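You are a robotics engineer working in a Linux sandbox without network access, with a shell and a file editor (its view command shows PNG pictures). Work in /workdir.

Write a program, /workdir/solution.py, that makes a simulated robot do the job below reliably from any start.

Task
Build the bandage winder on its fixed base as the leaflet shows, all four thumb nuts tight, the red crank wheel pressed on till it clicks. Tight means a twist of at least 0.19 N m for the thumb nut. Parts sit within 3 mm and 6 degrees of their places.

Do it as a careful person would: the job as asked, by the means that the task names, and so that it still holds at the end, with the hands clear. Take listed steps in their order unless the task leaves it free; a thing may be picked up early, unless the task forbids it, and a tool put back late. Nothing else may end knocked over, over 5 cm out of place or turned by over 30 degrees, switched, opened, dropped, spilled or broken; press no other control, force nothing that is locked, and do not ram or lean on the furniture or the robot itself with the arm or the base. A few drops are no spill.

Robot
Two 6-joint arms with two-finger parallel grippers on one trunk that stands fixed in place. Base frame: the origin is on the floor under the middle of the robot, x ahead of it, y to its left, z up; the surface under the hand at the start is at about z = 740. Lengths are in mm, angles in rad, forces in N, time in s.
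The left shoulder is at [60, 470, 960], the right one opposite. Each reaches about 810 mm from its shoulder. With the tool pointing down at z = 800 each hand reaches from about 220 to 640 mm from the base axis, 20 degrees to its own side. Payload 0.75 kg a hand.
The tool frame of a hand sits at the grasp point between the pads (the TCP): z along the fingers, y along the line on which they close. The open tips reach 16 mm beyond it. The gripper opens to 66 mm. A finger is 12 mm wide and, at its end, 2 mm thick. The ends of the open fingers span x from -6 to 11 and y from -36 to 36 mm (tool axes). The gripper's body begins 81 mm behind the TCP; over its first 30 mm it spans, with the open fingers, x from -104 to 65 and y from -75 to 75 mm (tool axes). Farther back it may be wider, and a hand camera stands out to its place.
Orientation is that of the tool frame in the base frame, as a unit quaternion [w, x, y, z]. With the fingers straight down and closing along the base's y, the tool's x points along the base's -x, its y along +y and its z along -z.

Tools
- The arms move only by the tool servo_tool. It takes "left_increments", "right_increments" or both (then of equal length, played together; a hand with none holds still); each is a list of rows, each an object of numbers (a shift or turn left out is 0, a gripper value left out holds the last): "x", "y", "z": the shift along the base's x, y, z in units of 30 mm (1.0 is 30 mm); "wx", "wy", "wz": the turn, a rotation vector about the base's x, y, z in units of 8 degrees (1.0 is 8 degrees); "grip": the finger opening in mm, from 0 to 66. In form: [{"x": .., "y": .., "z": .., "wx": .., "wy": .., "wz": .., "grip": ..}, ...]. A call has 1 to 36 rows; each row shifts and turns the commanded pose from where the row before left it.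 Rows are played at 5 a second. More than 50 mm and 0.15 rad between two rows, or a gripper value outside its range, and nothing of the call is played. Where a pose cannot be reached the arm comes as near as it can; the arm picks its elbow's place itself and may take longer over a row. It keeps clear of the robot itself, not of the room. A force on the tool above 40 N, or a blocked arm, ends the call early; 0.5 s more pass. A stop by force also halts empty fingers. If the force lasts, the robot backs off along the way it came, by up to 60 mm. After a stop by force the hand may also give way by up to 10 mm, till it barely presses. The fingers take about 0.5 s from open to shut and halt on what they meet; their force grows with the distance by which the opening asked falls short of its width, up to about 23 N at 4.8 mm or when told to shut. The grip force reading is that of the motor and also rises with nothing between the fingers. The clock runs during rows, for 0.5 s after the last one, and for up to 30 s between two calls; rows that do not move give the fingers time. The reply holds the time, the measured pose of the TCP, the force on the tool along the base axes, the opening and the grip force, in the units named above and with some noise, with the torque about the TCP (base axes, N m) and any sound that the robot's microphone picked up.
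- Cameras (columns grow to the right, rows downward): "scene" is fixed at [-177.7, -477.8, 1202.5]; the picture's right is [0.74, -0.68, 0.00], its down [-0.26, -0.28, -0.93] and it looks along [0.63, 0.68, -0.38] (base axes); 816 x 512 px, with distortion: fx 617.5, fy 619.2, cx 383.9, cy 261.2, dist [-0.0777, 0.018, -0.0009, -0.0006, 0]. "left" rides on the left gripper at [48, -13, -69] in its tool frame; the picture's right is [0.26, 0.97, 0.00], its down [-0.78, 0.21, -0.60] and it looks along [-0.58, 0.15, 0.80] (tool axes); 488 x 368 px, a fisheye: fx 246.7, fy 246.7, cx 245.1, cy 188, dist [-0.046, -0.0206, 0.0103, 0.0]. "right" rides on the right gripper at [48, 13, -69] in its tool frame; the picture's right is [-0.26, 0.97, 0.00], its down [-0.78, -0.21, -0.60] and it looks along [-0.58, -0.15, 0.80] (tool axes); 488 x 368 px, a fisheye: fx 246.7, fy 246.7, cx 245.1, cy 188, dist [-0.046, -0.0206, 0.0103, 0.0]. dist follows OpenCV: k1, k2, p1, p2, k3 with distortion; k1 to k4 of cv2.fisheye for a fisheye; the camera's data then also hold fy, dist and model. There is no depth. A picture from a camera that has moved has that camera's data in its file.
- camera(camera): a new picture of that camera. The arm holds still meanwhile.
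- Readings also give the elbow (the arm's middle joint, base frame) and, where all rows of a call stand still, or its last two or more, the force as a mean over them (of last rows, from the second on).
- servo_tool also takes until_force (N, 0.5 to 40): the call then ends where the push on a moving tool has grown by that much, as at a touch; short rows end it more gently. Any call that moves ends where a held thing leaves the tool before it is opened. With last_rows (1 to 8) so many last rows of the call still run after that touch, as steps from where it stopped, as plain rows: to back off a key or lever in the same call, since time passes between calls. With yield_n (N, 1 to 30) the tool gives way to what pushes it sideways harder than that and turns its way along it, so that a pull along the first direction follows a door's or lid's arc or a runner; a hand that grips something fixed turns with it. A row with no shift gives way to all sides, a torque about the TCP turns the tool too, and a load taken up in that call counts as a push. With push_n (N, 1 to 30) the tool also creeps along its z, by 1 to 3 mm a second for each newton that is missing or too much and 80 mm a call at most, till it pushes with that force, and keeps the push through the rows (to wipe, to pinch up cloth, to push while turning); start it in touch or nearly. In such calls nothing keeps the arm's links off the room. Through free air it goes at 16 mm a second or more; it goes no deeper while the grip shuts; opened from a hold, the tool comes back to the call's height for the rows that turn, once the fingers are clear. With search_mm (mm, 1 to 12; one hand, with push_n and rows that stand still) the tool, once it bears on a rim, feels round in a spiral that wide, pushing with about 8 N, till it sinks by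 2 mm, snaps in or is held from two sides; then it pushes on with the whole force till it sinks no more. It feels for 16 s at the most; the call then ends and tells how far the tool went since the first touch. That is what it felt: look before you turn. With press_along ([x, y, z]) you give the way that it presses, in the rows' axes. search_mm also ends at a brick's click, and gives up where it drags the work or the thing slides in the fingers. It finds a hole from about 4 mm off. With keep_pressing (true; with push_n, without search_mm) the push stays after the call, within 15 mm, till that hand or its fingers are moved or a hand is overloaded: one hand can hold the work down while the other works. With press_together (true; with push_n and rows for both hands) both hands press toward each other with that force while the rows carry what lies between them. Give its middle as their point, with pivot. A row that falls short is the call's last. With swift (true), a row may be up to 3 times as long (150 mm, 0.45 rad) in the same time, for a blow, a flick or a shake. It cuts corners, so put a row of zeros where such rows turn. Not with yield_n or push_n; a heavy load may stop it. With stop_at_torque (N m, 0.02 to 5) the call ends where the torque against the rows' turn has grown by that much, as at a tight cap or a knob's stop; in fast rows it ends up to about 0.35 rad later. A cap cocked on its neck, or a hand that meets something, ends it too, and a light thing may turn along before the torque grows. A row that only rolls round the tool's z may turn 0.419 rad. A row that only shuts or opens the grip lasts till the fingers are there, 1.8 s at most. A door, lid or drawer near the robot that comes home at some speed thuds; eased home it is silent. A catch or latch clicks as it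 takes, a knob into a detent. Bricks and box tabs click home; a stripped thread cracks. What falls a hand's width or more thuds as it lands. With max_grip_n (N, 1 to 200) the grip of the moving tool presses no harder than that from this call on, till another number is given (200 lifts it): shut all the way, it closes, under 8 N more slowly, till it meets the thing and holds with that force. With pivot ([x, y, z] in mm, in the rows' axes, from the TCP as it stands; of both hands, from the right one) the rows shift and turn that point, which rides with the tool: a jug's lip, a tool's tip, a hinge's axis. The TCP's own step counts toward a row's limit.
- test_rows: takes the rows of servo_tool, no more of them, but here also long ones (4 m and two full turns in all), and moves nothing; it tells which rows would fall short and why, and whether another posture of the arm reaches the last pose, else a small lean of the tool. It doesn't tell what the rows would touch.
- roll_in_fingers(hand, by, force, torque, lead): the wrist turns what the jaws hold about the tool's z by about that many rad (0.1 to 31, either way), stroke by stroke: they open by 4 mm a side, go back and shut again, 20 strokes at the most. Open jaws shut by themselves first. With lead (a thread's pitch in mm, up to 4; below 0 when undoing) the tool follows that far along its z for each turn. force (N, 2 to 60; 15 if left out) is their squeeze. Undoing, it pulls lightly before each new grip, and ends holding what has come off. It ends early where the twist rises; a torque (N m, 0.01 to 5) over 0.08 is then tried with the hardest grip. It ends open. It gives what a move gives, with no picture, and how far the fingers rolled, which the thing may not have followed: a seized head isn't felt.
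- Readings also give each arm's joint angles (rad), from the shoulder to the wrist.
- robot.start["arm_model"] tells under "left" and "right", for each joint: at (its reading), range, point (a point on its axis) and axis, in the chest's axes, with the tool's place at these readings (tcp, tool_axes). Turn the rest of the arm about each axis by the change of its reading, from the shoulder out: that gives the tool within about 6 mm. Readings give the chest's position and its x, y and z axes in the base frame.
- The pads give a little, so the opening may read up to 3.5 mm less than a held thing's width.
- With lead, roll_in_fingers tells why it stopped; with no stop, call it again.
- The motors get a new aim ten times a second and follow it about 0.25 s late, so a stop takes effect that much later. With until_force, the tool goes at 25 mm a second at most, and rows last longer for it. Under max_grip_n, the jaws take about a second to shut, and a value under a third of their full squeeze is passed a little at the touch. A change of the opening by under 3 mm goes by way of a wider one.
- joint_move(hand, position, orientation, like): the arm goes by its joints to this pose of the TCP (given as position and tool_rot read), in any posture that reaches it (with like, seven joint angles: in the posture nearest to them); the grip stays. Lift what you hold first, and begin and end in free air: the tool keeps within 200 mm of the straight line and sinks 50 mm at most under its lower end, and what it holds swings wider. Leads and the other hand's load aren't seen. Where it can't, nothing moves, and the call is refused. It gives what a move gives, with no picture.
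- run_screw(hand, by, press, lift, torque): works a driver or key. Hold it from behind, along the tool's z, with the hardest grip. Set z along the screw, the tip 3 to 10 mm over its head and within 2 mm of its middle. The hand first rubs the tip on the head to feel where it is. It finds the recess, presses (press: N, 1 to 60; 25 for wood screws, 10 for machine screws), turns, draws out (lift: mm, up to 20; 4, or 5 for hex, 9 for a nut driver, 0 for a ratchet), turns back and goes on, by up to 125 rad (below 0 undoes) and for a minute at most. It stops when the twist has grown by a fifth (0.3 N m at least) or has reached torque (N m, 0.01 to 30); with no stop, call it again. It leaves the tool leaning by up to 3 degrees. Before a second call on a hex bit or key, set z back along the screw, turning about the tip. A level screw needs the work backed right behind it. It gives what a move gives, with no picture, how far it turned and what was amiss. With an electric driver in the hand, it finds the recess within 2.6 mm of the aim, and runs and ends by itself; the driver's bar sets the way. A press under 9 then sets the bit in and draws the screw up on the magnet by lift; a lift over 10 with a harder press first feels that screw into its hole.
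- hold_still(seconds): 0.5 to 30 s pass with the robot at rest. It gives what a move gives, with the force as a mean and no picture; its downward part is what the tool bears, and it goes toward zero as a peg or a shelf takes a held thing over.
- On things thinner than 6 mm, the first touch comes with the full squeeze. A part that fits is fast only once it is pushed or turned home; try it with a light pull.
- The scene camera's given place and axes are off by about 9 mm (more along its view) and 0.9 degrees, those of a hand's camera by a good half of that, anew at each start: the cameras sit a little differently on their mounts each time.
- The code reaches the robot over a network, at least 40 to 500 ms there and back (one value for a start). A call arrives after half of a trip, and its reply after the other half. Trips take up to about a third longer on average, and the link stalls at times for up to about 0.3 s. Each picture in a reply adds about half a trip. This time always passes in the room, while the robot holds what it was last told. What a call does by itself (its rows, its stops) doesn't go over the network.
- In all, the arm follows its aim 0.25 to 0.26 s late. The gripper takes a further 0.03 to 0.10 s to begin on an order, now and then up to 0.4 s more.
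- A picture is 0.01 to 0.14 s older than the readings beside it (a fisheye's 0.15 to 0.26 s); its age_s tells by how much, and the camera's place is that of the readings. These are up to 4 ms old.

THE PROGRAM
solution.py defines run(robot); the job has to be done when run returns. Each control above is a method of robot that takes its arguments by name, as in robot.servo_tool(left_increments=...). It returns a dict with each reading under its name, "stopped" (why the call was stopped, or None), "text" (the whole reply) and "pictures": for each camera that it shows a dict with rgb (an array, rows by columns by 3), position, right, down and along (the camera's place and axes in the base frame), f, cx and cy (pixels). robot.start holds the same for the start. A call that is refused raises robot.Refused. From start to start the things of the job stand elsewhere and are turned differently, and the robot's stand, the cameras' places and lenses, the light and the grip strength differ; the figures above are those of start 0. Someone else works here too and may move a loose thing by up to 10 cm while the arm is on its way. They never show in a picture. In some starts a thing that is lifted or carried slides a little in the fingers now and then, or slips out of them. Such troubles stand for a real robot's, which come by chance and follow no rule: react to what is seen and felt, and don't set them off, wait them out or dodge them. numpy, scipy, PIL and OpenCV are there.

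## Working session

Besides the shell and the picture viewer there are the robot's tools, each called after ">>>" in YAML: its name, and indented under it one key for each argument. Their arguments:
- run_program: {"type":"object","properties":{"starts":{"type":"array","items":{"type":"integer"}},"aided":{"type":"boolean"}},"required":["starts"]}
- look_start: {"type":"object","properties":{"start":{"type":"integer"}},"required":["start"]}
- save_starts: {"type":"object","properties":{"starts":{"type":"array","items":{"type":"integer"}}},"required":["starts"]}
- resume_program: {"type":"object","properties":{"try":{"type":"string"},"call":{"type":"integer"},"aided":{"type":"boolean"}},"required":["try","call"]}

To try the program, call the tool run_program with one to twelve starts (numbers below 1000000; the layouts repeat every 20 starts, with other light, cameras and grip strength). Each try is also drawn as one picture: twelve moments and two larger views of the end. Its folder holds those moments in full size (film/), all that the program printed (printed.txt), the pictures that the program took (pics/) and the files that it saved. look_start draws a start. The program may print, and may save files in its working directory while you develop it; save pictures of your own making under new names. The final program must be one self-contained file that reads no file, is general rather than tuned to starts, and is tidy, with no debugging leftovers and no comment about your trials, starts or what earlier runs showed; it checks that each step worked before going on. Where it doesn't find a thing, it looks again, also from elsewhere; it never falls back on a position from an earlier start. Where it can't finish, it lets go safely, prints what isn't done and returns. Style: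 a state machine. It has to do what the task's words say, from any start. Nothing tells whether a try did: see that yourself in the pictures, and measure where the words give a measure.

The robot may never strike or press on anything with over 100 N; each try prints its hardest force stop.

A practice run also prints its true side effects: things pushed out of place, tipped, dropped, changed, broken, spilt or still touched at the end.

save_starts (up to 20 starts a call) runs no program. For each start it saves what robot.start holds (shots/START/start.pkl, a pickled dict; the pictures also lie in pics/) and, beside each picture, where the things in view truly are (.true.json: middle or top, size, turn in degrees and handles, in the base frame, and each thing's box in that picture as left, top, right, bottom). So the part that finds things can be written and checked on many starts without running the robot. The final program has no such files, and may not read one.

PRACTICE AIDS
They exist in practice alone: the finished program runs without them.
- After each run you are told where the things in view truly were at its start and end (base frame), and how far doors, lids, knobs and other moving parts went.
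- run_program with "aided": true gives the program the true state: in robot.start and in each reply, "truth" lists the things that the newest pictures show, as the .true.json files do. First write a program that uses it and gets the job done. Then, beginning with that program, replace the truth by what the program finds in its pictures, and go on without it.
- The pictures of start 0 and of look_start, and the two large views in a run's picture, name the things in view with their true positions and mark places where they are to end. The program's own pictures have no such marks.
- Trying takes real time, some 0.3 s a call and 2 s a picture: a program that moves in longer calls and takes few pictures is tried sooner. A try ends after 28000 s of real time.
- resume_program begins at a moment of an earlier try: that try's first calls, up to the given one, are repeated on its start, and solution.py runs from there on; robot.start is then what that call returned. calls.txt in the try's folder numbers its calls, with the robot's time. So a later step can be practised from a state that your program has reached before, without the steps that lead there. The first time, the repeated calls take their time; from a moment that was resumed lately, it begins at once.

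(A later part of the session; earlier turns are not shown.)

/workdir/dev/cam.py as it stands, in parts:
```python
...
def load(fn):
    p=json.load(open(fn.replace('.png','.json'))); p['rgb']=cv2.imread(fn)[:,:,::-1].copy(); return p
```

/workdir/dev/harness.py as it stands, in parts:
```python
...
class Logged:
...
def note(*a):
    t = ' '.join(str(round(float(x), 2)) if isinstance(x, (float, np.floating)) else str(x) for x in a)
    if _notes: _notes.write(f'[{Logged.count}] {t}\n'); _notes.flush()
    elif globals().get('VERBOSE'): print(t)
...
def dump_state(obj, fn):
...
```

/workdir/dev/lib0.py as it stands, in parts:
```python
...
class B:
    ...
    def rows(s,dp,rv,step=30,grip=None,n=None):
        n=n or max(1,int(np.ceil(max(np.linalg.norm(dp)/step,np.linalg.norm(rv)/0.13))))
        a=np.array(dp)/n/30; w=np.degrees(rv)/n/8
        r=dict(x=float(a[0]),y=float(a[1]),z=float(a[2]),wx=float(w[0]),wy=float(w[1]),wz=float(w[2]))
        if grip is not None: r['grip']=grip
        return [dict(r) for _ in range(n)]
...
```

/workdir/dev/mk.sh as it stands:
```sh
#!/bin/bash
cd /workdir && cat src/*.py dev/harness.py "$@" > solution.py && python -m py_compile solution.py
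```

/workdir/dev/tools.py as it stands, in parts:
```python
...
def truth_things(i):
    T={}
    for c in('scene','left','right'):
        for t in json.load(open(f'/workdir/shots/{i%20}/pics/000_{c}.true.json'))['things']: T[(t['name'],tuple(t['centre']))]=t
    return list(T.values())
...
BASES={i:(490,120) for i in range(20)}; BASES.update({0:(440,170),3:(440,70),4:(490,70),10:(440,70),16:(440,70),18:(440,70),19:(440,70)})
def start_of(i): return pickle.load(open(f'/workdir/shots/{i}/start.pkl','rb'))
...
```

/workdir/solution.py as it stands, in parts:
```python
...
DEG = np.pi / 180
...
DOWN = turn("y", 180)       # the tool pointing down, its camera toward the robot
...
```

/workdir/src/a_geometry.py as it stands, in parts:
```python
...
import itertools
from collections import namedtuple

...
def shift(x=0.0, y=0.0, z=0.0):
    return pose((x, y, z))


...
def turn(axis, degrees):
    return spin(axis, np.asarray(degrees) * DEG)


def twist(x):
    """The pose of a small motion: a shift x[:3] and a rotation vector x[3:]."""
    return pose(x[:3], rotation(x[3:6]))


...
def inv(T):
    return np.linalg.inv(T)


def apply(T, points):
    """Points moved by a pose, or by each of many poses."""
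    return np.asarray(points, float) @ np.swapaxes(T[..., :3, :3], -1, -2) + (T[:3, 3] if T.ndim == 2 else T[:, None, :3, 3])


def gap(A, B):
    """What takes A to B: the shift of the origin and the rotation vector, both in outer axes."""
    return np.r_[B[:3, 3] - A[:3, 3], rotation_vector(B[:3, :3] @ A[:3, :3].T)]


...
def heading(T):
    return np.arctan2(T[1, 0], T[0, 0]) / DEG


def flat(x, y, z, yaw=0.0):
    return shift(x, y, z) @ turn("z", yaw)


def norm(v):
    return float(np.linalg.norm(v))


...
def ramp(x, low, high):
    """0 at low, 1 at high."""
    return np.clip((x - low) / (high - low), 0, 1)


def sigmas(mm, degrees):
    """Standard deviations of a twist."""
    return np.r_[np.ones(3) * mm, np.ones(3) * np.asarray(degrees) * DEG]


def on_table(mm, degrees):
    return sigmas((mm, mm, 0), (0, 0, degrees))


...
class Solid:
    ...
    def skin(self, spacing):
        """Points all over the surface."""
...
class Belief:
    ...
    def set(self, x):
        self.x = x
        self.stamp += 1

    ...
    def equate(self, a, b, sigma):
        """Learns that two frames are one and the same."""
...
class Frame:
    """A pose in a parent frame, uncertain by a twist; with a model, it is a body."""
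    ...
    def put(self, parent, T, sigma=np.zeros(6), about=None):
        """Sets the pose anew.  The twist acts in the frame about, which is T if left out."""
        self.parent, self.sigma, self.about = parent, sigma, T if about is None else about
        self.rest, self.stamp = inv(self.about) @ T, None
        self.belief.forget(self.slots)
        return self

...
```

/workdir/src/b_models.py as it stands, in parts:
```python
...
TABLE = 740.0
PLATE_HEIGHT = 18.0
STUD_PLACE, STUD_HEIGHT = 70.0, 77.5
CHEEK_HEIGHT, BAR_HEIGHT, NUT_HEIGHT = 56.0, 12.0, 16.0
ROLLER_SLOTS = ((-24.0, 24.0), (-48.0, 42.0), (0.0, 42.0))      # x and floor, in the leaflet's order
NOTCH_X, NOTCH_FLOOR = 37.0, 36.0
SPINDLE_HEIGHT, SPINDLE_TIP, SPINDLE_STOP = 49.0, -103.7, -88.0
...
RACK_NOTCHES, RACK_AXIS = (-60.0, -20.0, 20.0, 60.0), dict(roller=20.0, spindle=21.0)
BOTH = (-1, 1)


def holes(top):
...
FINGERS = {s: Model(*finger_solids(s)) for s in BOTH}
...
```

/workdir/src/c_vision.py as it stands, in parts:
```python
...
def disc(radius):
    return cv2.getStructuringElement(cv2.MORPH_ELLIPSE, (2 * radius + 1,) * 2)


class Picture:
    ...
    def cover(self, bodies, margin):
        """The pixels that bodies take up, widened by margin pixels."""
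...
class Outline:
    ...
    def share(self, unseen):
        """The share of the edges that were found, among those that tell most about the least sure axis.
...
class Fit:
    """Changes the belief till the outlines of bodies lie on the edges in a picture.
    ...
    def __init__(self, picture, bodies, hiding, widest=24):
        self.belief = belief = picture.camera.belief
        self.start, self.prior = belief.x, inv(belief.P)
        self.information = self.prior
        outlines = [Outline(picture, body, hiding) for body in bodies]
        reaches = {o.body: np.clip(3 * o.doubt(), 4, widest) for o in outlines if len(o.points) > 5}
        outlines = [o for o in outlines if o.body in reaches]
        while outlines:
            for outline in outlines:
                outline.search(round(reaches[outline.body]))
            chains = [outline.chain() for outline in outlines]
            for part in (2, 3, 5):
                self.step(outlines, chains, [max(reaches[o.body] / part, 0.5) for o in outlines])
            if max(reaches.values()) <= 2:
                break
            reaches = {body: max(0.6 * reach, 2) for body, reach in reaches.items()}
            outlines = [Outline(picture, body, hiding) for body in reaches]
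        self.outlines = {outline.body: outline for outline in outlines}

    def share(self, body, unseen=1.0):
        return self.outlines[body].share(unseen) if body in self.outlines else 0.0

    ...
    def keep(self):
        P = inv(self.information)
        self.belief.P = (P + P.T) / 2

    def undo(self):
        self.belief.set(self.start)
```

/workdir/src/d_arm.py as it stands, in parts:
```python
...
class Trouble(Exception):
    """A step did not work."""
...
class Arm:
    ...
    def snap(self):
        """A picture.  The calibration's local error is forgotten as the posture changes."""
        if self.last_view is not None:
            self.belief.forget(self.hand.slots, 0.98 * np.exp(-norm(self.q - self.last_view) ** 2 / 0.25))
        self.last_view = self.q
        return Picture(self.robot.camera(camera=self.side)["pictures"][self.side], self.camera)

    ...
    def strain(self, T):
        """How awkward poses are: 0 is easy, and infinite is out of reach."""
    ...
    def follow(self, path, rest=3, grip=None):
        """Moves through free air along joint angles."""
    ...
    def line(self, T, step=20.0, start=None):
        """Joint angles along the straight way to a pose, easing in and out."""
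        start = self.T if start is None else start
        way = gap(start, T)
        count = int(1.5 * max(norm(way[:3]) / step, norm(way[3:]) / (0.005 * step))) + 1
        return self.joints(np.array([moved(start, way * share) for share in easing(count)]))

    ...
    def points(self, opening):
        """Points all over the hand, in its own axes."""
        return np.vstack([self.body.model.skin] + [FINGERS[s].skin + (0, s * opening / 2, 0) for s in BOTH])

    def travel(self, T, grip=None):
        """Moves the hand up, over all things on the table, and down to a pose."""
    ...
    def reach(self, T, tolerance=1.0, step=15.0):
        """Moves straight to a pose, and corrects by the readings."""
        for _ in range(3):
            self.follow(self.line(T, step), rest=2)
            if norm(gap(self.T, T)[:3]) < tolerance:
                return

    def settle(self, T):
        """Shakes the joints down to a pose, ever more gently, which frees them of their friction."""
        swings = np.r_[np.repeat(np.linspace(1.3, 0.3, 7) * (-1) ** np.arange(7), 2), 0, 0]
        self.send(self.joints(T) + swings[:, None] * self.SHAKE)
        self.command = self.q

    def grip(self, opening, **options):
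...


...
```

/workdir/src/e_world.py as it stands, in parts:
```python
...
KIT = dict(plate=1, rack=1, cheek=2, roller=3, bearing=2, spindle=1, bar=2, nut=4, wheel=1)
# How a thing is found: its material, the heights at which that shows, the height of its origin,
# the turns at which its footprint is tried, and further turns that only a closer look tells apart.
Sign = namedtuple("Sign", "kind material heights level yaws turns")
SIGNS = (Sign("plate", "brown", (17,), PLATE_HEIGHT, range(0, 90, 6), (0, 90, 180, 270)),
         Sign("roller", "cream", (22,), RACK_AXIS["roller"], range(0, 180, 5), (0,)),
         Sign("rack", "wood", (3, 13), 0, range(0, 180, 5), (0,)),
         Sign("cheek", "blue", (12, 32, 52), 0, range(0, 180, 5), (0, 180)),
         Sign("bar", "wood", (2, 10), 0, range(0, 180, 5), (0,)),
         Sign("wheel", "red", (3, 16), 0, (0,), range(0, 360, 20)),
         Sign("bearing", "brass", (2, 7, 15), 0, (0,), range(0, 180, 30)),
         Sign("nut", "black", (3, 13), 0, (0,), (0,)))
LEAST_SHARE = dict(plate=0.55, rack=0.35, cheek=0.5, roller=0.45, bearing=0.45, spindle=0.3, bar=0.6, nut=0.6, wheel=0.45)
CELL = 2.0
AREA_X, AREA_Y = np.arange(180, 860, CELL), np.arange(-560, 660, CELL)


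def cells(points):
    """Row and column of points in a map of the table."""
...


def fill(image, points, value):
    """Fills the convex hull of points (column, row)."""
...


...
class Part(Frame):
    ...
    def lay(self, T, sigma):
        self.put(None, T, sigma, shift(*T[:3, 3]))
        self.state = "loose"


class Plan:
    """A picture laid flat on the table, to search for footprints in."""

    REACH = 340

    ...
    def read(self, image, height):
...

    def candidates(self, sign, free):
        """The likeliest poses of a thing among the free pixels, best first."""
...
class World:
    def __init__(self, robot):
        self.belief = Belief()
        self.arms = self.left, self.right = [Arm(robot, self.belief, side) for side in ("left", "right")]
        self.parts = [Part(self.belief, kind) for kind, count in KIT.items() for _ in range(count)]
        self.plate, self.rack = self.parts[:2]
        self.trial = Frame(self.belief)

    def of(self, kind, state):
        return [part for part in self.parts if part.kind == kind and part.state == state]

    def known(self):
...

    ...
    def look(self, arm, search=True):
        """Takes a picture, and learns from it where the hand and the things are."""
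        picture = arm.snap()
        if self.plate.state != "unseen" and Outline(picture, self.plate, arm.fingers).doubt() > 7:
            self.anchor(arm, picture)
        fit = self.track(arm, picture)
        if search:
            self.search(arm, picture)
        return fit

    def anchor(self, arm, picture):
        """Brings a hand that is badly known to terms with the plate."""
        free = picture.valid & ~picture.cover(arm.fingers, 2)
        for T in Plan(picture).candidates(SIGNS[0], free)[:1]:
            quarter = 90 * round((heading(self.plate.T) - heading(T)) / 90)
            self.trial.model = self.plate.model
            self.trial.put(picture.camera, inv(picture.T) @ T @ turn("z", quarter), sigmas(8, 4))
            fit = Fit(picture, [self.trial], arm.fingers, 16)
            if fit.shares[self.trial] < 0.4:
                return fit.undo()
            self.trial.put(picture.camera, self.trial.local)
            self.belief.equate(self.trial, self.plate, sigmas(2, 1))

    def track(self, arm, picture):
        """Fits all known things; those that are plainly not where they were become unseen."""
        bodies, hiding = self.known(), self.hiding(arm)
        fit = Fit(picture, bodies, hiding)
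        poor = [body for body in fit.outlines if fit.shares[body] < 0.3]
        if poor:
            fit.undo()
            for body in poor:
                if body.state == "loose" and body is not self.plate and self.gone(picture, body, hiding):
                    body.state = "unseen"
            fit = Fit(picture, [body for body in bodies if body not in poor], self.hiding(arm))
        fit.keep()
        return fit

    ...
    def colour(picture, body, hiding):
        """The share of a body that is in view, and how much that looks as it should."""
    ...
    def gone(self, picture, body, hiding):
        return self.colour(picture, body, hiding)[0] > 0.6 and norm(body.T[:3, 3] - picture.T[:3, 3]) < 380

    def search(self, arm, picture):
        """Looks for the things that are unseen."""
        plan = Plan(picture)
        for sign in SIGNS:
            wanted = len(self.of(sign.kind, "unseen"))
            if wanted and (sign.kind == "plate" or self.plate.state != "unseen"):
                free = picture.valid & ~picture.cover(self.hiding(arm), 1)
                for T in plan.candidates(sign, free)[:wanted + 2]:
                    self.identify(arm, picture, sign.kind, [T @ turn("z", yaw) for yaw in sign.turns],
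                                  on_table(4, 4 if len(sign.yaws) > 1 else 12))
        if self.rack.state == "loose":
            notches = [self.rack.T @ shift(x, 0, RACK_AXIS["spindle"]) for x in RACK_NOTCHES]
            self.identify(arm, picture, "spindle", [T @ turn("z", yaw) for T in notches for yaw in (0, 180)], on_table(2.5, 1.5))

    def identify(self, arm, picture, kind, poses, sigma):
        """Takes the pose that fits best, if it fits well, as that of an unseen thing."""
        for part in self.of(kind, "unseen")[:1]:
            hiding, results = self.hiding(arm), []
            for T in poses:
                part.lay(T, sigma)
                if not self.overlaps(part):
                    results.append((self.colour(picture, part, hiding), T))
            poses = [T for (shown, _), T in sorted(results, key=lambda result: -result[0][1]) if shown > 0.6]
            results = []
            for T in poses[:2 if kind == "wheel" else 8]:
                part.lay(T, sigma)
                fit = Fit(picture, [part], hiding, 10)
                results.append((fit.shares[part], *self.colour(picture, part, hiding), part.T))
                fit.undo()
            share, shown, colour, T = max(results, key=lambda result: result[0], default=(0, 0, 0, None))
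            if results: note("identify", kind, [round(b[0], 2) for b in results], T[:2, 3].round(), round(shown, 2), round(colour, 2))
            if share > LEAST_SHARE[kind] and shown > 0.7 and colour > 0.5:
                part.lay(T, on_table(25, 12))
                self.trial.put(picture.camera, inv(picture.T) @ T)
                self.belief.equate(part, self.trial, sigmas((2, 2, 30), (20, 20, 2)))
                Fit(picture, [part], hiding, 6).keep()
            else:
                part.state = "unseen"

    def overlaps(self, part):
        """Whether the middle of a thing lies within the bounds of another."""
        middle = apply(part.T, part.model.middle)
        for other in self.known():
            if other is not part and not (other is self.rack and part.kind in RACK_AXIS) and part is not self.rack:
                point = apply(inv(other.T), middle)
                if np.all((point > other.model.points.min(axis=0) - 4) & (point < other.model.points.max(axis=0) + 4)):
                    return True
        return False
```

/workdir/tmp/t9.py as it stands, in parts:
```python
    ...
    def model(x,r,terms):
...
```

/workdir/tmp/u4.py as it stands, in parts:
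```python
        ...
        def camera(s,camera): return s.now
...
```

```bash
cd /workdir; python - <<'E'
s=open('src/e_world.py').read()
s=s.replace("fit.shares[self.trial] < 0.4","fit.share(self.trial) < 0.4")
s=s.replace("fit.shares[body] < 0.3","fit.share(body) < 0.3")
s=s.replace("results.append((fit.shares[part],","results.append((fit.share(part, 0),")
s=s.replace('''        return self.colour(picture, body, hiding)[0] > 0.6 and norm(body.T[:3, 3] - picture.T[:3, 3]) < 380
''','''        shown, colour = self.colour(picture, body, hiding)
        return shown > 0.6 and colour < 0.4 and norm(body.T[:3, 3] - picture.T[:3, 3]) < 380
''')
s=s.replace('''        self.trial = Frame(self.belief)
''','''        self.trial = Frame(self.belief)
        self.strangers = np.zeros((len(AREA_Y), len(AREA_X)), np.float32)
''')
s=s.replace('''        if search:
            self.search(arm, picture)
        return fit
''','''        if search:
            self.search(arm, picture)
        self.picture = picture
        return fit
''')
s+='''
    def map_strangers(self, pictures):
        """Heights of the coloured things that are no parts of the kit."""
        x, y = np.meshgrid(AREA_X[::2], AREA_Y[::2])
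        heights = np.array([10, 30, 50, 70, 90])
        votes = np.zeros((len(heights), *x.shape))
        for picture in pictures:
            rgb = picture.rgb + 0.03
            tint = np.log(rgb.max(axis=2) / rgb.min(axis=2))
            vote = np.where(tint > 0.25, 1.0 * ~picture.cover(self.known(), 5), -9.0 * (tint < 0.1) * (rgb[..., 1] > 0.6))
            for level, height in zip(votes, heights):
                pixels = picture.pixels(np.c_[x.ravel(), y.ravel(), np.full(x.size, TABLE + height)]).reshape(*x.shape, 2)
                level += picture.read((vote * picture.valid).astype(np.float32), pixels, cv2.INTER_NEAREST)
        solid = [cv2.morphologyEx((level > 1.5).astype(np.uint8), cv2.MORPH_OPEN, disc(1)) for level in votes]
        tops = np.max(solid * (heights + 15)[:, None, None], axis=0).astype(np.float32)
        self.strangers = cv2.resize(tops, self.strangers.shape[::-1], interpolation=cv2.INTER_NEAREST)
'''
open('src/e_world.py','w').write(s)
E
cat > src/f_plan.py <<'E'


# ---------------------------------------------------------------------------------------------
# Choosing an arm, a grasp and, where one grasp will not do, a place to put a part down in between
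# ---------------------------------------------------------------------------------------------
PAD = np.array([3.8, 0.0, 10.0])        # the middle of the patch that the fingers touch with
TILTS = (0, 10, 20, 27, 34, 41, -10, -20, -30, -40)
HALF_TURNS = turn("z", [0, 180])
ALL_TURNS = turn("z", range(0, 360, 15))
ROLLS = turn("y", [0, -12, 12, -24, 24])
ONCE = turn("z", [0])
# How a part is handled: its width between the fingers, the spots and yaws at which it is gripped,
# the turns that leave it the same on the table and in its seat, and how deep it goes into its seat.
Handling = namedtuple("Handling", "width spots yaws lying seated depth")
HANDLING = dict(
    cheek=Handling(15.8, [(-12, 0, 44), (15, 0, 44)], (0, 180), ONCE, ONCE, STUD_HEIGHT),
    roller=Handling(13.8, [(0, 0, 1), (0, -20, 1), (0, 20, 1)], (90, 270), ROLLS,
                    np.vstack([half @ ROLLS for half in HALF_TURNS]), 32),
    bearing=Handling(22.8, [(0, 0, 9)], (0, 180), ONCE, HALF_TURNS, CHEEK_HEIGHT - NOTCH_FLOOR),
    spindle=Handling(14.6, [(0, -5, 1), (0, -25, 1), (0, 15, 1)], (90, 270), ROLLS, ROLLS, 12),
    bar=Handling(15.8, [(0, 0, 9.5), (-20, 0, 9.5), (20, 0, 9.5)], (0, 180), ONCE, HALF_TURNS, STUD_HEIGHT - CHEEK_HEIGHT),
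    nut=Handling(24.6, [(0, 0, 11)], (0,), ALL_TURNS, ALL_TURNS, STUD_HEIGHT - CHEEK_HEIGHT - BAR_HEIGHT),
    wheel=Handling(51.8, [(0, 0, 11)], (0,), ALL_TURNS, ALL_TURNS, SPINDLE_STOP - SPINDLE_TIP))
PICK_GAP, RELEASE_GAP = 14.0, 8.0       # by so much the fingers open wider than the part


@functools.cache
def grasps(kind):
    """Poses of the hand in the axes of a part, and what speaks against each."""
    handling, poses, costs = HANDLING[kind], [], []
    for (rank, spot), yaw, tilt in itertools.product(enumerate(handling.spots), handling.yaws, TILTS):
        poses.append(flat(*spot, yaw) @ turn("y", -tilt) @ DOWN @ shift(*-PAD))
        costs.append(0.3 * (rank > 0) + (tilt / 40) ** 2)
    return np.array(poses), np.array(costs)


def backed(T, distance):
    """Poses of the hand, drawn back halfway between straight up and its own axis."""
    way = (0, 0, 1) - T[..., :3, 2]
    T = T.copy()
    T[..., :3, 3] += distance * way / np.linalg.norm(way, axis=-1, keepdims=True)
    return T


class Room:
    """The heights of all that stands on the table, but for one part."""

    MARGINS = (2, 4, 8, 14, 24)

    def __init__(self, world, without):
        tops = np.zeros_like(world.strangers)
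        for part in world.known():
            own = np.zeros_like(tops)
            for solid in sorted(part.model.solids, key=lambda solid: apply(part.T, solid.points)[:, 2].max()):
                points = apply(part.T, solid.points)
                fill(own, (points[:, :2] - (AREA_X[0], AREA_Y[0])) / CELL, points[:, 2].max() - TABLE)
            if part.state == "loose":
                world.strangers[cv2.dilate(own, disc(6)) > 0] = 0
            if part is not without:
                tops = np.maximum(tops, own)
        self.tops = [cv2.dilate(tops, disc(int(margin / CELL) - 1)) for margin in self.MARGINS]
        self.strangers = [cv2.dilate(world.strangers, disc(int(margin / CELL))) for margin in self.MARGINS]

    def clearance(self, points, maps):
        """By how much the points (poses x points x 3) clear the things in maps."""
        where, heights = cells(points), points[..., 2] - TABLE
        return np.max([np.minimum(margin, np.where(top[where] > 0, heights - top[where], np.inf))
                       for margin, top in zip(self.MARGINS, maps)], axis=0).min(axis=-1)

    def crowding(self, poses, points):
        """What speaks against a hand at each of the poses."""
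        points, body = apply(poses, points), points[:, 2] < -20
        parts, strangers = self.clearance(points, self.tops), self.clearance(points, self.strangers)
        parts = np.minimum(parts, np.minimum(self.clearance(points[:, body], self.tops), points[:, body, 2].min(axis=1) - TABLE) - 4)
        return np.where(parts > 1.5, 3 / np.maximum(parts, 1.5), np.inf) + 6 * ramp(strangers, 24, 0) ** 2


class Planner:
    """Plans for one part that is to go to a seat."""

    DETOUR = 2.5

    def __init__(self, world, part, seat):
        self.world, self.part, self.seat, self.room = world, part, seat, Room(world, part)
        self.handling = HANDLING[part.kind]
        self.grasps, self.oddness = grasps(part.kind)

    def costs(self, arm, poses, gap, way, crowded=True):
        """What speaks against hand poses at which a part is gripped or let go; way is where the part comes from."""
        flats = poses.reshape(-1, 4, 4)
        strains = [arm.strain(T) for T in (flats, shift(*way) @ flats, backed(flats, 50))]
        costs = np.max(strains, axis=0)
        chosen = np.flatnonzero(np.isfinite(costs))
        if crowded and len(chosen):
            points = arm.points(self.handling.width + gap)
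            costs[chosen] += np.maximum(*[self.room.crowding(backed(flats[chosen], back), points) for back in (0, 30)])
        return costs.reshape(poses.shape[:-2])

    def taking(self, arm, T, crowded=True):
        """Hand poses (grasps x turns) that take the part from T, and their costs."""
        poses = (T @ self.handling.lying)[..., None, :, :, :] @ self.grasps[:, None]
        return poses, self.costs(arm, poses, PICK_GAP, (0, 0, 30), crowded) + self.leaning(poses)

    def seating(self, arm, grasps):
        """Hand poses (grasps x turns) that put the part into its seat, and their costs."""
        poses = self.seat @ self.handling.seated @ grasps[:, None]
        costs = self.costs(arm, poses, RELEASE_GAP, self.seat[:3, 2] * (self.handling.depth + 10))
        return poses, costs + self.leaning(poses)

    @staticmethod
    def leaning(poses):
        return 5 * poses[..., 2, 1] ** 2

    def route(self):
        """The cost, the arm and the hand's pose to take the part with, and whether it goes straight to its seat."""
        self.onward = {arm: self.seating(arm, self.grasps)[1].min(axis=1) + self.oddness for arm in self.world.arms}
        detour = self.DETOUR + min(costs.min() for costs in self.onward.values()) + self.oddness
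        routes = []
        for arm in self.world.arms:
            poses, costs = self.taking(arm, self.part.T)
            for direct, then in ((True, self.onward[arm]), (False, detour))[:1 if self.part.kind in RACK_AXIS else 2]:
                totals = costs + then[:, None]
                best = np.unravel_index(totals.argmin(), totals.shape)
                routes.append((totals[best], arm, poses[best], self.grasps[best[0]], direct))
        return min(routes, key=lambda route: route[0])

    def stopover(self, arm, grasp):
        """A free place on the table that this grasp reaches and a better one takes the part on from."""
        yaws = range(0, 360, 30) if len(self.handling.lying) == 1 else [0]
        places = np.array([flat(x, y, TABLE, yaw) for x in range(290, 600, 30) for y in range(-280, 420, 30) for yaw in yaws])
        outline = apply(places, self.part.model.skin[::3])
        outline[..., 2] = TABLE
        free = np.minimum(self.room.clearance(outline, self.room.tops[2:3] * 5), self.room.clearance(outline, self.room.strangers[4:] * 5))
        places = places[(free > 0) & (outline[..., 0].min(axis=1) > 255)]
        poses = places[:, None] @ self.handling.lying @ grasp
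        first = self.costs(arm, poses, RELEASE_GAP, (0, 0, 30), False)
        second = np.min([(self.taking(other, places[:, None], False)[1].min(axis=2) + self.onward[other]).min(axis=1)
                         for other in self.world.arms], axis=0)
        options = []
        for i in np.argsort(first.min(axis=1) + second + 0.1 * np.arange(len(places)) % 0.07)[:40]:
            here = self.costs(arm, poses[i], RELEASE_GAP, (0, 0, 30))
            on = min((self.taking(other, places[i])[1].min(axis=1) + self.onward[other]).min() for other in self.world.arms)
            options.append((here.min() + on, places[i] @ self.handling.lying[here.argmin()]))
        return min(options, key=lambda option: option[0], default=(np.inf, None))
E
cat >> dev/tools.py <<'E'
BASES.update({8:(540,70),9:(490,70)})
def seats():
    P=np.eye(4); out=[]
    out+=[('cheek',shift(y=s*70)) for s in (1,-1)]
    out+=[('roller',shift(x,0,f+3.85)) for x,f in ROLLER_SLOTS]
    out+=[('bearing',shift(NOTCH_X,s*70,NOTCH_FLOOR)) for s in (1,-1)]
    out+=[('spindle',shift(NOTCH_X,0,SPINDLE_HEIGHT))]
    out+=[('bar',shift(0,s*70,56)) for s in (1,-1)]
    out+=[('nut',shift(a*70,b*70,68)) for a in (1,-1) for b in (1,-1)]
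    out+=[('wheel',shift(NOTCH_X,SPINDLE_STOP,SPINDLE_HEIGHT)@turn('x',90))]
    return out
def true_world(i):
    class R: start=start_of(i)
    w=World(R()); w.plate.lay(flat(*BASES[i],758),np.zeros(6))
    for x in map(truth_pose,truth_things(i)):
        if x and w.of(x[0],'unseen'): w.of(x[0],'unseen')[0].lay(x[1],np.zeros(6))
    return w
E
cat > tmp/w2.py <<'E'
exec(open('/workdir/dev/tools.py').read())
def tl(T): return int(round(np.arccos(-T[2,2])/DEG))*(1 if T[2,0]<=1e-3 else -1)
for i in map(int,sys.argv[1:]):
    w=true_world(i); out=[]; t0=time.time()
    for kind,S in seats():
        seat=w.plate.T@S
        if not w.of(kind,'loose'): out.append('no '+kind); continue
        txt=''
        for k in range(3):
            rs=[(pl.route(),pl) for pl in [Planner(w,p,seat) for p in w.of(kind,'loose')]]
            (c,arm,T,g,direct),pl=min(rs,key=lambda r:r[0][0])
            txt+=f'{arm.side[0]}{tl(T)}:{c:.1f}'
            if direct or not np.isfinite(c): break
            c2,P=pl.stopover(arm,g); txt+=f'>({c2:.1f})>'
            if P is None: break
            pl.part.lay(P,np.zeros(6))
        pl.part.lay(seat,np.zeros(6)); pl.part.state='mounted'; out.append(kind[:2]+' '+txt)
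    print(i,round(time.time()-t0),' | '.join(out))
E
OMP_NUM_THREADS=1 python tmp/w2.py 0 1
```

```text
0 214 ch l27:1.5 | ch r0:2.8>(0.5)>l0:0.3 | ro l0:0.5 | ro l0:0.6 | ro l0:0.8 | be l0:0.5 | be l-20:1.0 | sp l0:0.5 | ba l10:1.4 | ba r0:3.4>(1.1)>l0:0.9 | nu l34:2.2 | nu r0:3.1>(0.8)>l-10:0.6 | nu r0:3.0>(0.7)>l0:0.5 | nu r34:2.2 | wh l-10:4.1>(1.7)>r-20:1.6
1 192 ch r0:2.8>(0.4)>l0:0.3 | ch l41:4.9>(0.9)>l-20:0.7 | ro l0:0.5 | ro l0:0.8 | ro l0:0.8 | be l0:0.5 | be l41:6.2>(1.3)>l27:1.2 | sp l-10:0.7 | ba r0:3.4>(1.1)>l0:0.9 | ba r-10:3.8>(1.3)>l-20:1.1 | nu l10:0.6 | nu l34:2.2 | nu r0:3.0>(0.7)>l0:0.5 | nu r-30:1.1 | wh l10:4.3>(1.9)>r-20:1.8
```

```bash
cd /workdir; python - <<'E'
s=open('src/f_plan.py').read()
a=s.index('        self.tops = [cv2.dilate'); b=s.index('class Planner')
s=s[:a]+'''        self.tops, self.strangers = (np.dstack([cv2.dilate(heights, disc(int(margin / CELL) - 1)) for margin in self.MARGINS])
                                     for heights in (tops, world.strangers))

    def clearance(self, points, maps):
        """By how much points clear the things in maps, up to the widest margin."""
        (rows, columns), heights = cells(points), points[..., 2] - TABLE
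        widest, clearance = maps[rows, columns, -1], np.full(heights.shape, float(self.MARGINS[-1]))
        near = (widest > 0) & (heights - widest < self.MARGINS[-1])
        tops = maps[rows[near], columns[near]]
        clearance[near] = np.minimum(self.MARGINS, np.where(tops > 0, heights[near, None] - tops, np.inf)).max(axis=1)
        return clearance

    def crowding(self, poses, points):
        """What speaks against a hand at each of the poses."""
        points, body = apply(poses, points), points[:, 2] < -20
        parts, strangers = self.clearance(points, self.tops), self.clearance(points, self.strangers).min(axis=1)
        parts[:, body] = np.minimum(parts[:, body], points[:, body, 2] - TABLE) - 4
        parts = parts.min(axis=1)
        return np.where(parts > 1.5, 3 / np.maximum(parts, 1.5), np.inf) + 6 * ramp(strangers, 24, 0) ** 2


'''+s[b:]
a=s.index('    def stopover')
s=s[:a]+'''    def stopover(self, arm, grasp):
        """A free place on the table that this grasp reaches and a better one takes the part on from."""
        yaws = range(0, 360, 30) if len(self.handling.lying) == 1 else [0]
        places = np.array([flat(x, y, TABLE, yaw) for x in range(290, 600, 30) for y in range(-280, 420, 30) for yaw in yaws])
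        outline = apply(places, self.part.model.skin[::3] * (1, 1, 0))
        room = np.minimum(self.room.clearance(outline, self.room.tops), self.room.clearance(outline, self.room.strangers)).min(axis=1)
        free = (room >= 8) & (outline[..., 0].min(axis=1) > 255)
        places, tightness = places[free], 1.5 * ramp(room[free], 24, 8)
        useful = [(other, np.argsort(costs)[:6]) for other, costs in self.onward.items()]

        def totals(places, crowded):
            here = self.costs(arm, places[:, None] @ self.handling.lying @ grasp, RELEASE_GAP, (0, 0, 30), crowded)
            on = [(self.taking(other, places[:, None], self.grasps[best], crowded)[1].min(axis=2) + self.onward[other][best]).min(axis=1)
                  for other, best in useful]
            return here + np.min(on, axis=0)[:, None]

        likely = np.argsort(totals(places, False).min(axis=1) + tightness + np.arange(len(places)) * 0.013 % 0.1)[:20]
        costs = totals(places[likely], True) + tightness[likely, None]
        place, turned = np.unravel_index(costs.argmin(), costs.shape)
        return costs[place, turned], places[likely[place]] @ self.handling.lying[turned]
'''
s=s.replace("def taking(self, arm, T, crowded=True):","def taking(self, arm, T, grasps, crowded=True):").replace("[..., None, :, :, :] @ self.grasps[:, None]","[..., None, :, :, :] @ grasps[:, None]").replace("self.taking(arm, self.part.T)","self.taking(arm, self.part.T, self.grasps)")
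open('src/f_plan.py','w').write(s)
s=open('src/d_arm.py').read()
s=s.replace("np.vstack([self.body.model.skin] + [FINGERS[s].skin + (0, s * opening / 2, 0) for s in BOTH])","np.vstack([self.body.model.skin[::7]] + [points + (0, s * opening / 2, 0) for s in BOTH for points in\n                                                    (FINGERS[s].solids[0].skin(9), FINGERS[s].skin[::5])])")
open('src/d_arm.py','w').write(s)
E
cat > tmp/w3.py <<'E'
exec(open('/workdir/dev/tools.py').read())
w=true_world(0); print(len(w.left.points(20)),len(w.left.body.model.skin),len(FINGERS[1].skin),len(FINGERS[1].solids[0].skin(9)))
E
python tmp/w3.py; OMP_NUM_THREADS=1 python -m cProfile -s tottime tmp/w2.py 0 | head -20
```

```text
978 1830 417 274
0 15 ch l-30:1.4 | ch r0:2.8>(0.5)>l0:0.3 | ro l0:0.5 | ro l0:0.7 | ro l0:0.9 | be l0:0.5 | be l-20:1.0 | sp l0:0.5 | ba l10:1.4 | ba r0:3.4>(1.1)>l0:0.9 | nu l34:2.3 | nu r0:3.1>(0.8)>l-10:0.6 | nu r0:3.0>(0.7)>l0:0.5 | nu r34:2.2 | wh l-10:4.1>(1.7)>r-20:1.6
         1287997 function calls (1251150 primitive calls) in 17.634 seconds

   Ordered by: internal time

   ncalls  tottime  percall  cumtime  percall filename:lineno(function)
      462    3.258    0.007    5.434    0.012 f_plan.py:64(clearance)
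      640    2.518    0.004    2.518    0.004 {dilate}
     5429    2.373    0.000    2.406    0.000 a_geometry.py:70(apply)
      462    1.149    0.002    1.728    0.004 e_world.py:23(cells)
      226    0.832    0.004    8.324    0.037 f_plan.py:73(crowding)
    17798    0.690    0.000    0.690    0.000 {method 'reduce' of 'numpy.ufunc' objects}
      512    0.568    0.001    0.989    0.002 d_arm.py:54(inverse)
     9852    0.371    0.000    0.641    0.000 a_geometry.py:42(spin)
     3903    0.330    0.000    0.331    0.000 _methods.py:98(_clip)
     5552    0.310    0.000    0.310    0.000 {method 'astype' of 'numpy.ndarray' objects}
       35    0.269    0.008    3.344    0.096 f_plan.py:50(__init__)
      510    0.245    0.000    1.379    0.003 d_arm.py:145(joints)
    20876    0.197    0.000    0.197    0.000 {built-in method numpy.array}
      305    0.195    0.001    0.724    0.002 a_geometry.py:141(skin)
```

```bash
cd /workdir; python - <<'E'
s=open('src/e_world.py').read()
a=s.index('    def search(self, arm, picture):'); b=s.index('    def overlaps')
s=s[:a]+'''    def search(self, arm, picture):
        """Looks for the things that are unseen."""
        plan = Plan(picture)
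        for sign in SIGNS:
            wanted = len(self.of(sign.kind, "unseen"))
            if wanted and (sign.kind == "plate" or self.plate.state != "unseen"):
                free = picture.valid & ~picture.cover(self.hiding(arm), 1)
                for T in plan.candidates(sign, free)[:wanted + 2]:
                    for part in self.of(sign.kind, "unseen")[:1]:
                        self.identify(arm, picture, part, [T], on_table(4, 4 if len(sign.yaws) > 1 else 12))
        for part in self.of("spindle", "unseen") if self.rack.state == "loose" else ():
            self.identify(arm, picture, part, [self.rack.T @ shift(x, 0, RACK_AXIS["spindle"]) for x in RACK_NOTCHES], on_table(2.5, 1.5))

    def identify(self, arm, picture, part, places, sigma):
        """Takes the place and turn that fit best, if they fit well, as those of a thing."""
        part.state = "unseen"
        hiding, results = self.hiding(arm), []
        for T in [place @ turn("z", yaw) for place in places for yaw in TURNS[part.kind]]:
            part.lay(T, sigma)
            if not self.overlaps(part):
                results.append((self.colour(picture, part, hiding), T))
        poses = [T for (shown, _), T in sorted(results, key=lambda result: -result[0][1]) if shown > 0.5]
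        results = []
        for T in poses[:2 if part.kind == "wheel" else 8]:
            part.lay(T, sigma)
            fit = Fit(picture, [part], hiding, 10)
            results.append((fit.share(part, 0), *self.colour(picture, part, hiding), part.T))
            fit.undo()
        share, shown, colour, T = max(results, key=lambda result: result[0], default=(0, 0, 0, None))
        if results: note("identify", part.kind, [round(b[0], 2) for b in results], T[:2, 3].round(), round(shown, 2), round(colour, 2))
        if share > LEAST_SHARE[part.kind] and shown > 0.55 and colour > 0.5:
            part.lay(T, on_table(25, 12))
            self.trial.put(picture.camera, inv(picture.T) @ T)
            self.belief.equate(part, self.trial, sigmas((2, 2, 30), (20, 20, 2)))
            Fit(picture, [part], hiding, 6).keep()
        else:
            part.state = "unseen"

'''+s[b:]
a=s.index('# How a thing is found'); b=s.index('LEAST_SHARE =')
s=s[:a]+'''# How a thing is found: its material, the heights at which that shows, the height of its origin,
# and the turns at which its footprint is tried.
Sign = namedtuple("Sign", "kind material heights level yaws")
SIGNS = (Sign("plate", "brown", (17,), PLATE_HEIGHT, range(0, 90, 6)),
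         Sign("roller", "cream", (22,), RACK_AXIS["roller"], range(0, 180, 5)),
         Sign("rack", "wood", (3, 13), 0, range(0, 180, 5)),
         Sign("cheek", "blue", (12, 32, 52), 0, range(0, 180, 5)),
         Sign("bar", "wood", (2, 10), 0, range(0, 180, 5)),
         Sign("wheel", "red", (3, 16), 0, (0,)),
         Sign("bearing", "brass", (2, 7, 15), 0, (0,)),
         Sign("nut", "black", (3, 13), 0, (0,)))
# Turns that leave the footprint much the same, so that only a closer look tells them apart.
TURNS = dict(plate=(0, 90, 180, 270), rack=(0,), cheek=(0, 180), roller=(0,), bearing=range(0, 180, 30),
             spindle=(0, 180), bar=(0,), nut=(0,), wheel=range(0, 360, 20))
'''+s[b:]
s=s.replace('''        picture = arm.snap()
        if self.plate.state''','''        picture = arm.snap()
        if self.plate.state''').replace('''        fit = self.track(arm, picture)
        if search:
            self.search(arm, picture)
        self.picture = picture
        return fit
''','''        fit = self.track(arm, picture)
        if search:
            self.search(arm, picture)
        return fit
''')
s=s.replace('''        bodies, hiding = self.known(), self.hiding(arm)
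        fit = Fit(picture, bodies, hiding)
''','''        bodies, hiding = self.known(), self.hiding(arm)
        if arm.load:
            self.refit_load(arm, picture)
        fit = Fit(picture, bodies, hiding)
''')
s=s.replace('''    @staticmethod
    def colour(''','''    def refit_load(self, arm, picture):
        """A held part may have slid in the fingers since it was last seen."""
        part, before = arm.load, arm.load.local
        for slide in (1, 4):
            part.hold(arm, before, slide)
            fit = Fit(picture, [part], self.hiding(arm))
            share, found = fit.share(part), part.local
            note("load", slide, share, gap(before, found) / sigmas(1, 1))
            fit.undo()
            if share > LEAST_SHARE[part.kind]:
                return part.hold(arm, found)
        part.hold(arm, before)

    @staticmethod
    def colour(''')
s=s.replace('''        self.state = "loose"

''','''        self.state = "loose"

    def hold(self, arm, T, slide=1.0):
        self.put(arm.hand, T, sigmas((2 * slide, 0.4, 2 * slide), (1.0, 3 * slide, 1.0)), shift(*PAD))
        self.state, arm.load = "held", self

''',1)
open('src/e_world.py','w').write(s)
s=open('src/c_vision.py').read()
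s=s.replace("self.belief = belief = picture.camera.belief\n","self.picture = picture\n        self.belief = belief = picture.camera.belief\n")
open('src/c_vision.py','w').write(s)
s=open('src/f_plan.py').read()
s=s.replace("PAD = np.array([3.8, 0.0, 10.0])        # the middle of the patch that the fingers touch with\n","")
open('src/f_plan.py','w').write(s)
s=open('src/b_models.py').read()
s=s.replace("BOTH = (-1, 1)\n","BOTH = (-1, 1)\nPAD = np.array([3.8, 0.0, 10.0])        # in the tool's axes, the middle of the patch that the fingers touch with\n")
open('src/b_models.py','w').write(s)
E
cat > src/g_job.py <<'E'


# ---------------------------------------------------------------------------------------------
# The job
# ---------------------------------------------------------------------------------------------
def view(x, y, z, yaw=0.0, tilt=0.0):
    return flat(x, y, z, yaw) @ turn("y", -tilt) @ DOWN


VIEWS = dict(left=[view(320, 200, 1050, -20), view(300, 400, 1050, 10), view(480, 390, 1030, 0),
                   view(480, 190, 1010, -20), view(280, 70, 1010, -10)],
             right=[view(320, -90, 1030, 25), view(290, -300, 1050, -10), view(470, -310, 1030, 0),
                    view(470, -120, 1010, 20)])
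PARKED = dict(left=view(250, 430, 1000), right=view(250, -430, 1000))

Step = namedtuple("Step", "name kind seat")     # seat is the part's pose on the plate
SIDES = (("left", STUD_PLACE), ("right", -STUD_PLACE))
STEPS = ([Step(f"{side} cheek", "cheek", shift(y=y)) for side, y in SIDES]
         + [Step(f"roller {i + 1}", "roller", shift(x, 0, floor + 3.85)) for i, (x, floor) in enumerate(ROLLER_SLOTS)]
         + [Step(f"{side} bearing", "bearing", shift(NOTCH_X, y, NOTCH_FLOOR)) for side, y in SIDES]
         + [Step("spindle", "spindle", shift(NOTCH_X, 0, SPINDLE_HEIGHT))]
         + [Step(f"{side} clamp bar", "bar", shift(0, y, CHEEK_HEIGHT)) for side, y in SIDES]
         + [Step(f"{end} {side} nut", "nut", shift(x, y, CHEEK_HEIGHT + BAR_HEIGHT))
            for end, x in (("far", STUD_PLACE), ("near", -STUD_PLACE)) for side, y in SIDES[::-1]]
         + [Step("crank wheel", "wheel", shift(NOTCH_X, SPINDLE_STOP, SPINDLE_HEIGHT) @ turn("x", 90))])


class Job:
    """Each state is a method that returns the name of the next one."""

    def __init__(self, robot):
        self.world = World(robot)
        self.todo, self.failures = list(STEPS), 0
        self.arm = self.part = self.planner = self.grasp = self.goal = None
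        self.parked = set()

    @property
    def step(self):
        return self.todo[0]

    @property
    def seat(self):
        return self.world.plate.T @ self.step.seat

    def use(self, arm):
        """Takes the other arm out of the way."""
        for other in self.world.arms:
            if other is not arm and other not in self.parked:
                other.travel(PARKED[other.side])
                self.parked.add(other)
        self.parked.discard(arm)
        self.arm = arm

    def survey(self):
        pictures = []
        for arm in self.world.arms:
            self.use(arm)
            for T in VIEWS[arm.side]:
                arm.travel(T)
                picture = self.world.look(arm).picture
                picture.camera = SimpleNamespace(T=picture.T)
                pictures.append(picture)
        self.world.map_strangers(pictures)
        note("unseen", [p.kind for p in self.world.parts if p.state == "unseen"])
        return "choose"

    def choose(self):
        planners = [Planner(self.world, part, self.seat) for part in self.world.of(self.step.kind, "loose")]
        if not planners:
            return "search"
        (cost, arm, self.goal, self.grasp, self.direct), self.planner = min(
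            ((planner.route(), planner) for planner in planners), key=lambda plan: plan[0][0])
        note("route", self.step.name, cost, arm.side, self.direct, self.goal[:3, 3], self.goal[:3, 2])
        if not np.isfinite(cost):
            raise Trouble(f"no grasp reaches a {self.step.kind}")
        self.part = self.planner.part
        self.use(arm)
        return "pick"

    def pick(self):
        world, arm, part = self.world, self.arm, self.part
        width, planned = self.planner.handling.width, part.T
        relative = inv(planned) @ self.goal
        arm.travel(backed(self.goal, 70), grip=width + PICK_GAP)
        picture = world.look(arm, search=False).picture
        world.identify(arm, picture, part, [part.T], on_table(3, 6))
        world.search(arm, picture)
        change = gap(planned, part.T)
        note("seen", part.state, change / sigmas(1, 1))
        if part.state != "loose" or norm(change[:3]) > 12 or (norm(change[3:]) > 15 * DEG and part.kind != "wheel"):
            raise Trouble(f"the {part.kind} is not where it was")
        if part.kind == "wheel":
            relative = inv(part.T) @ shift(*change[:3]) @ self.goal
        arm.reach(backed(part.T @ relative, 22), 3)
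        fit = world.look(arm, search=False)
        note("near", fit.share(part), gap(arm.T, backed(part.T @ relative, 22)) / sigmas(1, 1))
        if part.state != "loose" or fit.share(part) < 0.3:
            raise Trouble(f"the {part.kind} is not where it was")
        arm.reach(part.T @ relative, 1.5, 8)
        note("at", gap(arm.T, part.T @ relative) / sigmas(1, 1))
        arm.grip(0)
        note("width", arm.width, arm.reply[arm.side + "_grip_force"])
        if not width - 4.5 < arm.width < width + 1.5:
            raise Trouble(f"the fingers missed the {part.kind}")
        slip = inv(shift(*PAD)) @ inv(arm.T) @ part.T @ relative @ shift(*PAD)
        slip = twist(gap(np.eye(4), slip) * (1, 0, 1, 0, 1, 0))
        part.hold(arm, shift(*PAD) @ slip @ inv(shift(*PAD)) @ inv(self.grasp))
        arm.follow(arm.line(shift(z=30) @ arm.T, 8))
        return "insert" if self.direct else "stop_over"

    def aim(self, target, tolerance, tries=4):
        """Brings the held part to a pose, by sight; target tells that pose as it is believed now."""
        arm, part = self.arm, self.part
        for _ in range(tries):
            fit = self.world.look(arm, search=False)
            miss = np.abs(apply(part.T, part.model.points) - apply(target(), part.model.points)).max(axis=0)
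            note("aim", fit.share(part), fit.share(self.world.plate), gap(part.T, target()) / sigmas(1, 1), miss)
            if fit.share(part) < 0.3:
                raise Trouble(f"the {part.kind} is not in the fingers as it should be")
            if np.all(miss < tolerance):
                return
            arm.settle(target() @ inv(part.local))
            note("settled", gap(part.T, target()) / sigmas(1, 1))

    def let_go(self):
        arm, part = self.arm, self.part
        arm.grip(self.planner.handling.width + RELEASE_GAP)
        arm.load = None
        return part.T

    def stop_over(self):
        arm, part = self.arm, self.part
        cost, place = self.planner.stopover(arm, inv(part.local))
        note("stopover", cost, place[:3, 3], heading(place))
        arm.travel(shift(z=20) @ place @ inv(part.local))
        self.world.look(arm)
        arm.reach(shift(z=6) @ place @ inv(part.local), 1.5)
        arm.follow(arm.line(shift(z=-3) @ place @ inv(part.local), 4))
        note("down", gap(part.T, place) / sigmas(1, 1))
        T = self.let_go()
        part.lay(flat(*T[:2, 3], TABLE, heading(T)), on_table(2, 2))
        arm.follow(arm.line(backed(arm.T, 50), 12))
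        self.world.look(arm)
        return "choose"
E
sed -i 's/^from collections import namedtuple/from collections import namedtuple\nfrom types import SimpleNamespace/' src/a_geometry.py
cat > dev/x2.py <<'E'
def drive(job,state,until):
    while state not in until:
        note('STATE',state,job.step.name if job.todo else '', round(job.world.left.reply['time']),round(_time.process_time()))
        job.next=state; dump_state(job,f'state_{Logged.count:04d}_{state}.pkl')
        try: state=getattr(job,state)()
        except Trouble as e:
            note('TROUBLE',e); job.failures+=1; state='choose'
            if job.failures>2 or job.arm.load: return None
    return state
def run(robot):
    r=Logged(robot); job=Job(r)
    if drive(job,'survey',('insert','search'))!='insert': return
    arm,part,pl=job.arm,job.part,job.planner
    poses,costs=pl.seating(arm,inv(part.local)[None]); sym=pl.handling.seated[costs.argmin()]
    seat=lambda h: job.seat@sym@shift(z=h)
    arm.travel(seat(pl.handling.depth+9)@inv(part.local))
    job.aim(lambda: seat(pl.handling.depth+7),(.5,.5,2.5))
    dump_state(job,f'state_{Logged.count:04d}_hover.pkl')
    arm.follow(arm.line(seat(pl.handling.depth-8)@inv(part.local),3))
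    note('lowered',gap(part.T,seat(pl.handling.depth-8))/sigmas(1,1),arm.force)
    job.world.look(arm,search=False)
    note('lowered',gap(part.T,seat(pl.handling.depth-8))/sigmas(1,1),arm.force)
    dump_state(job,f'state_{Logged.count:04d}_low.pkl')
E
dev/mk.sh dev/x2.py
```

```text
(no output)
```

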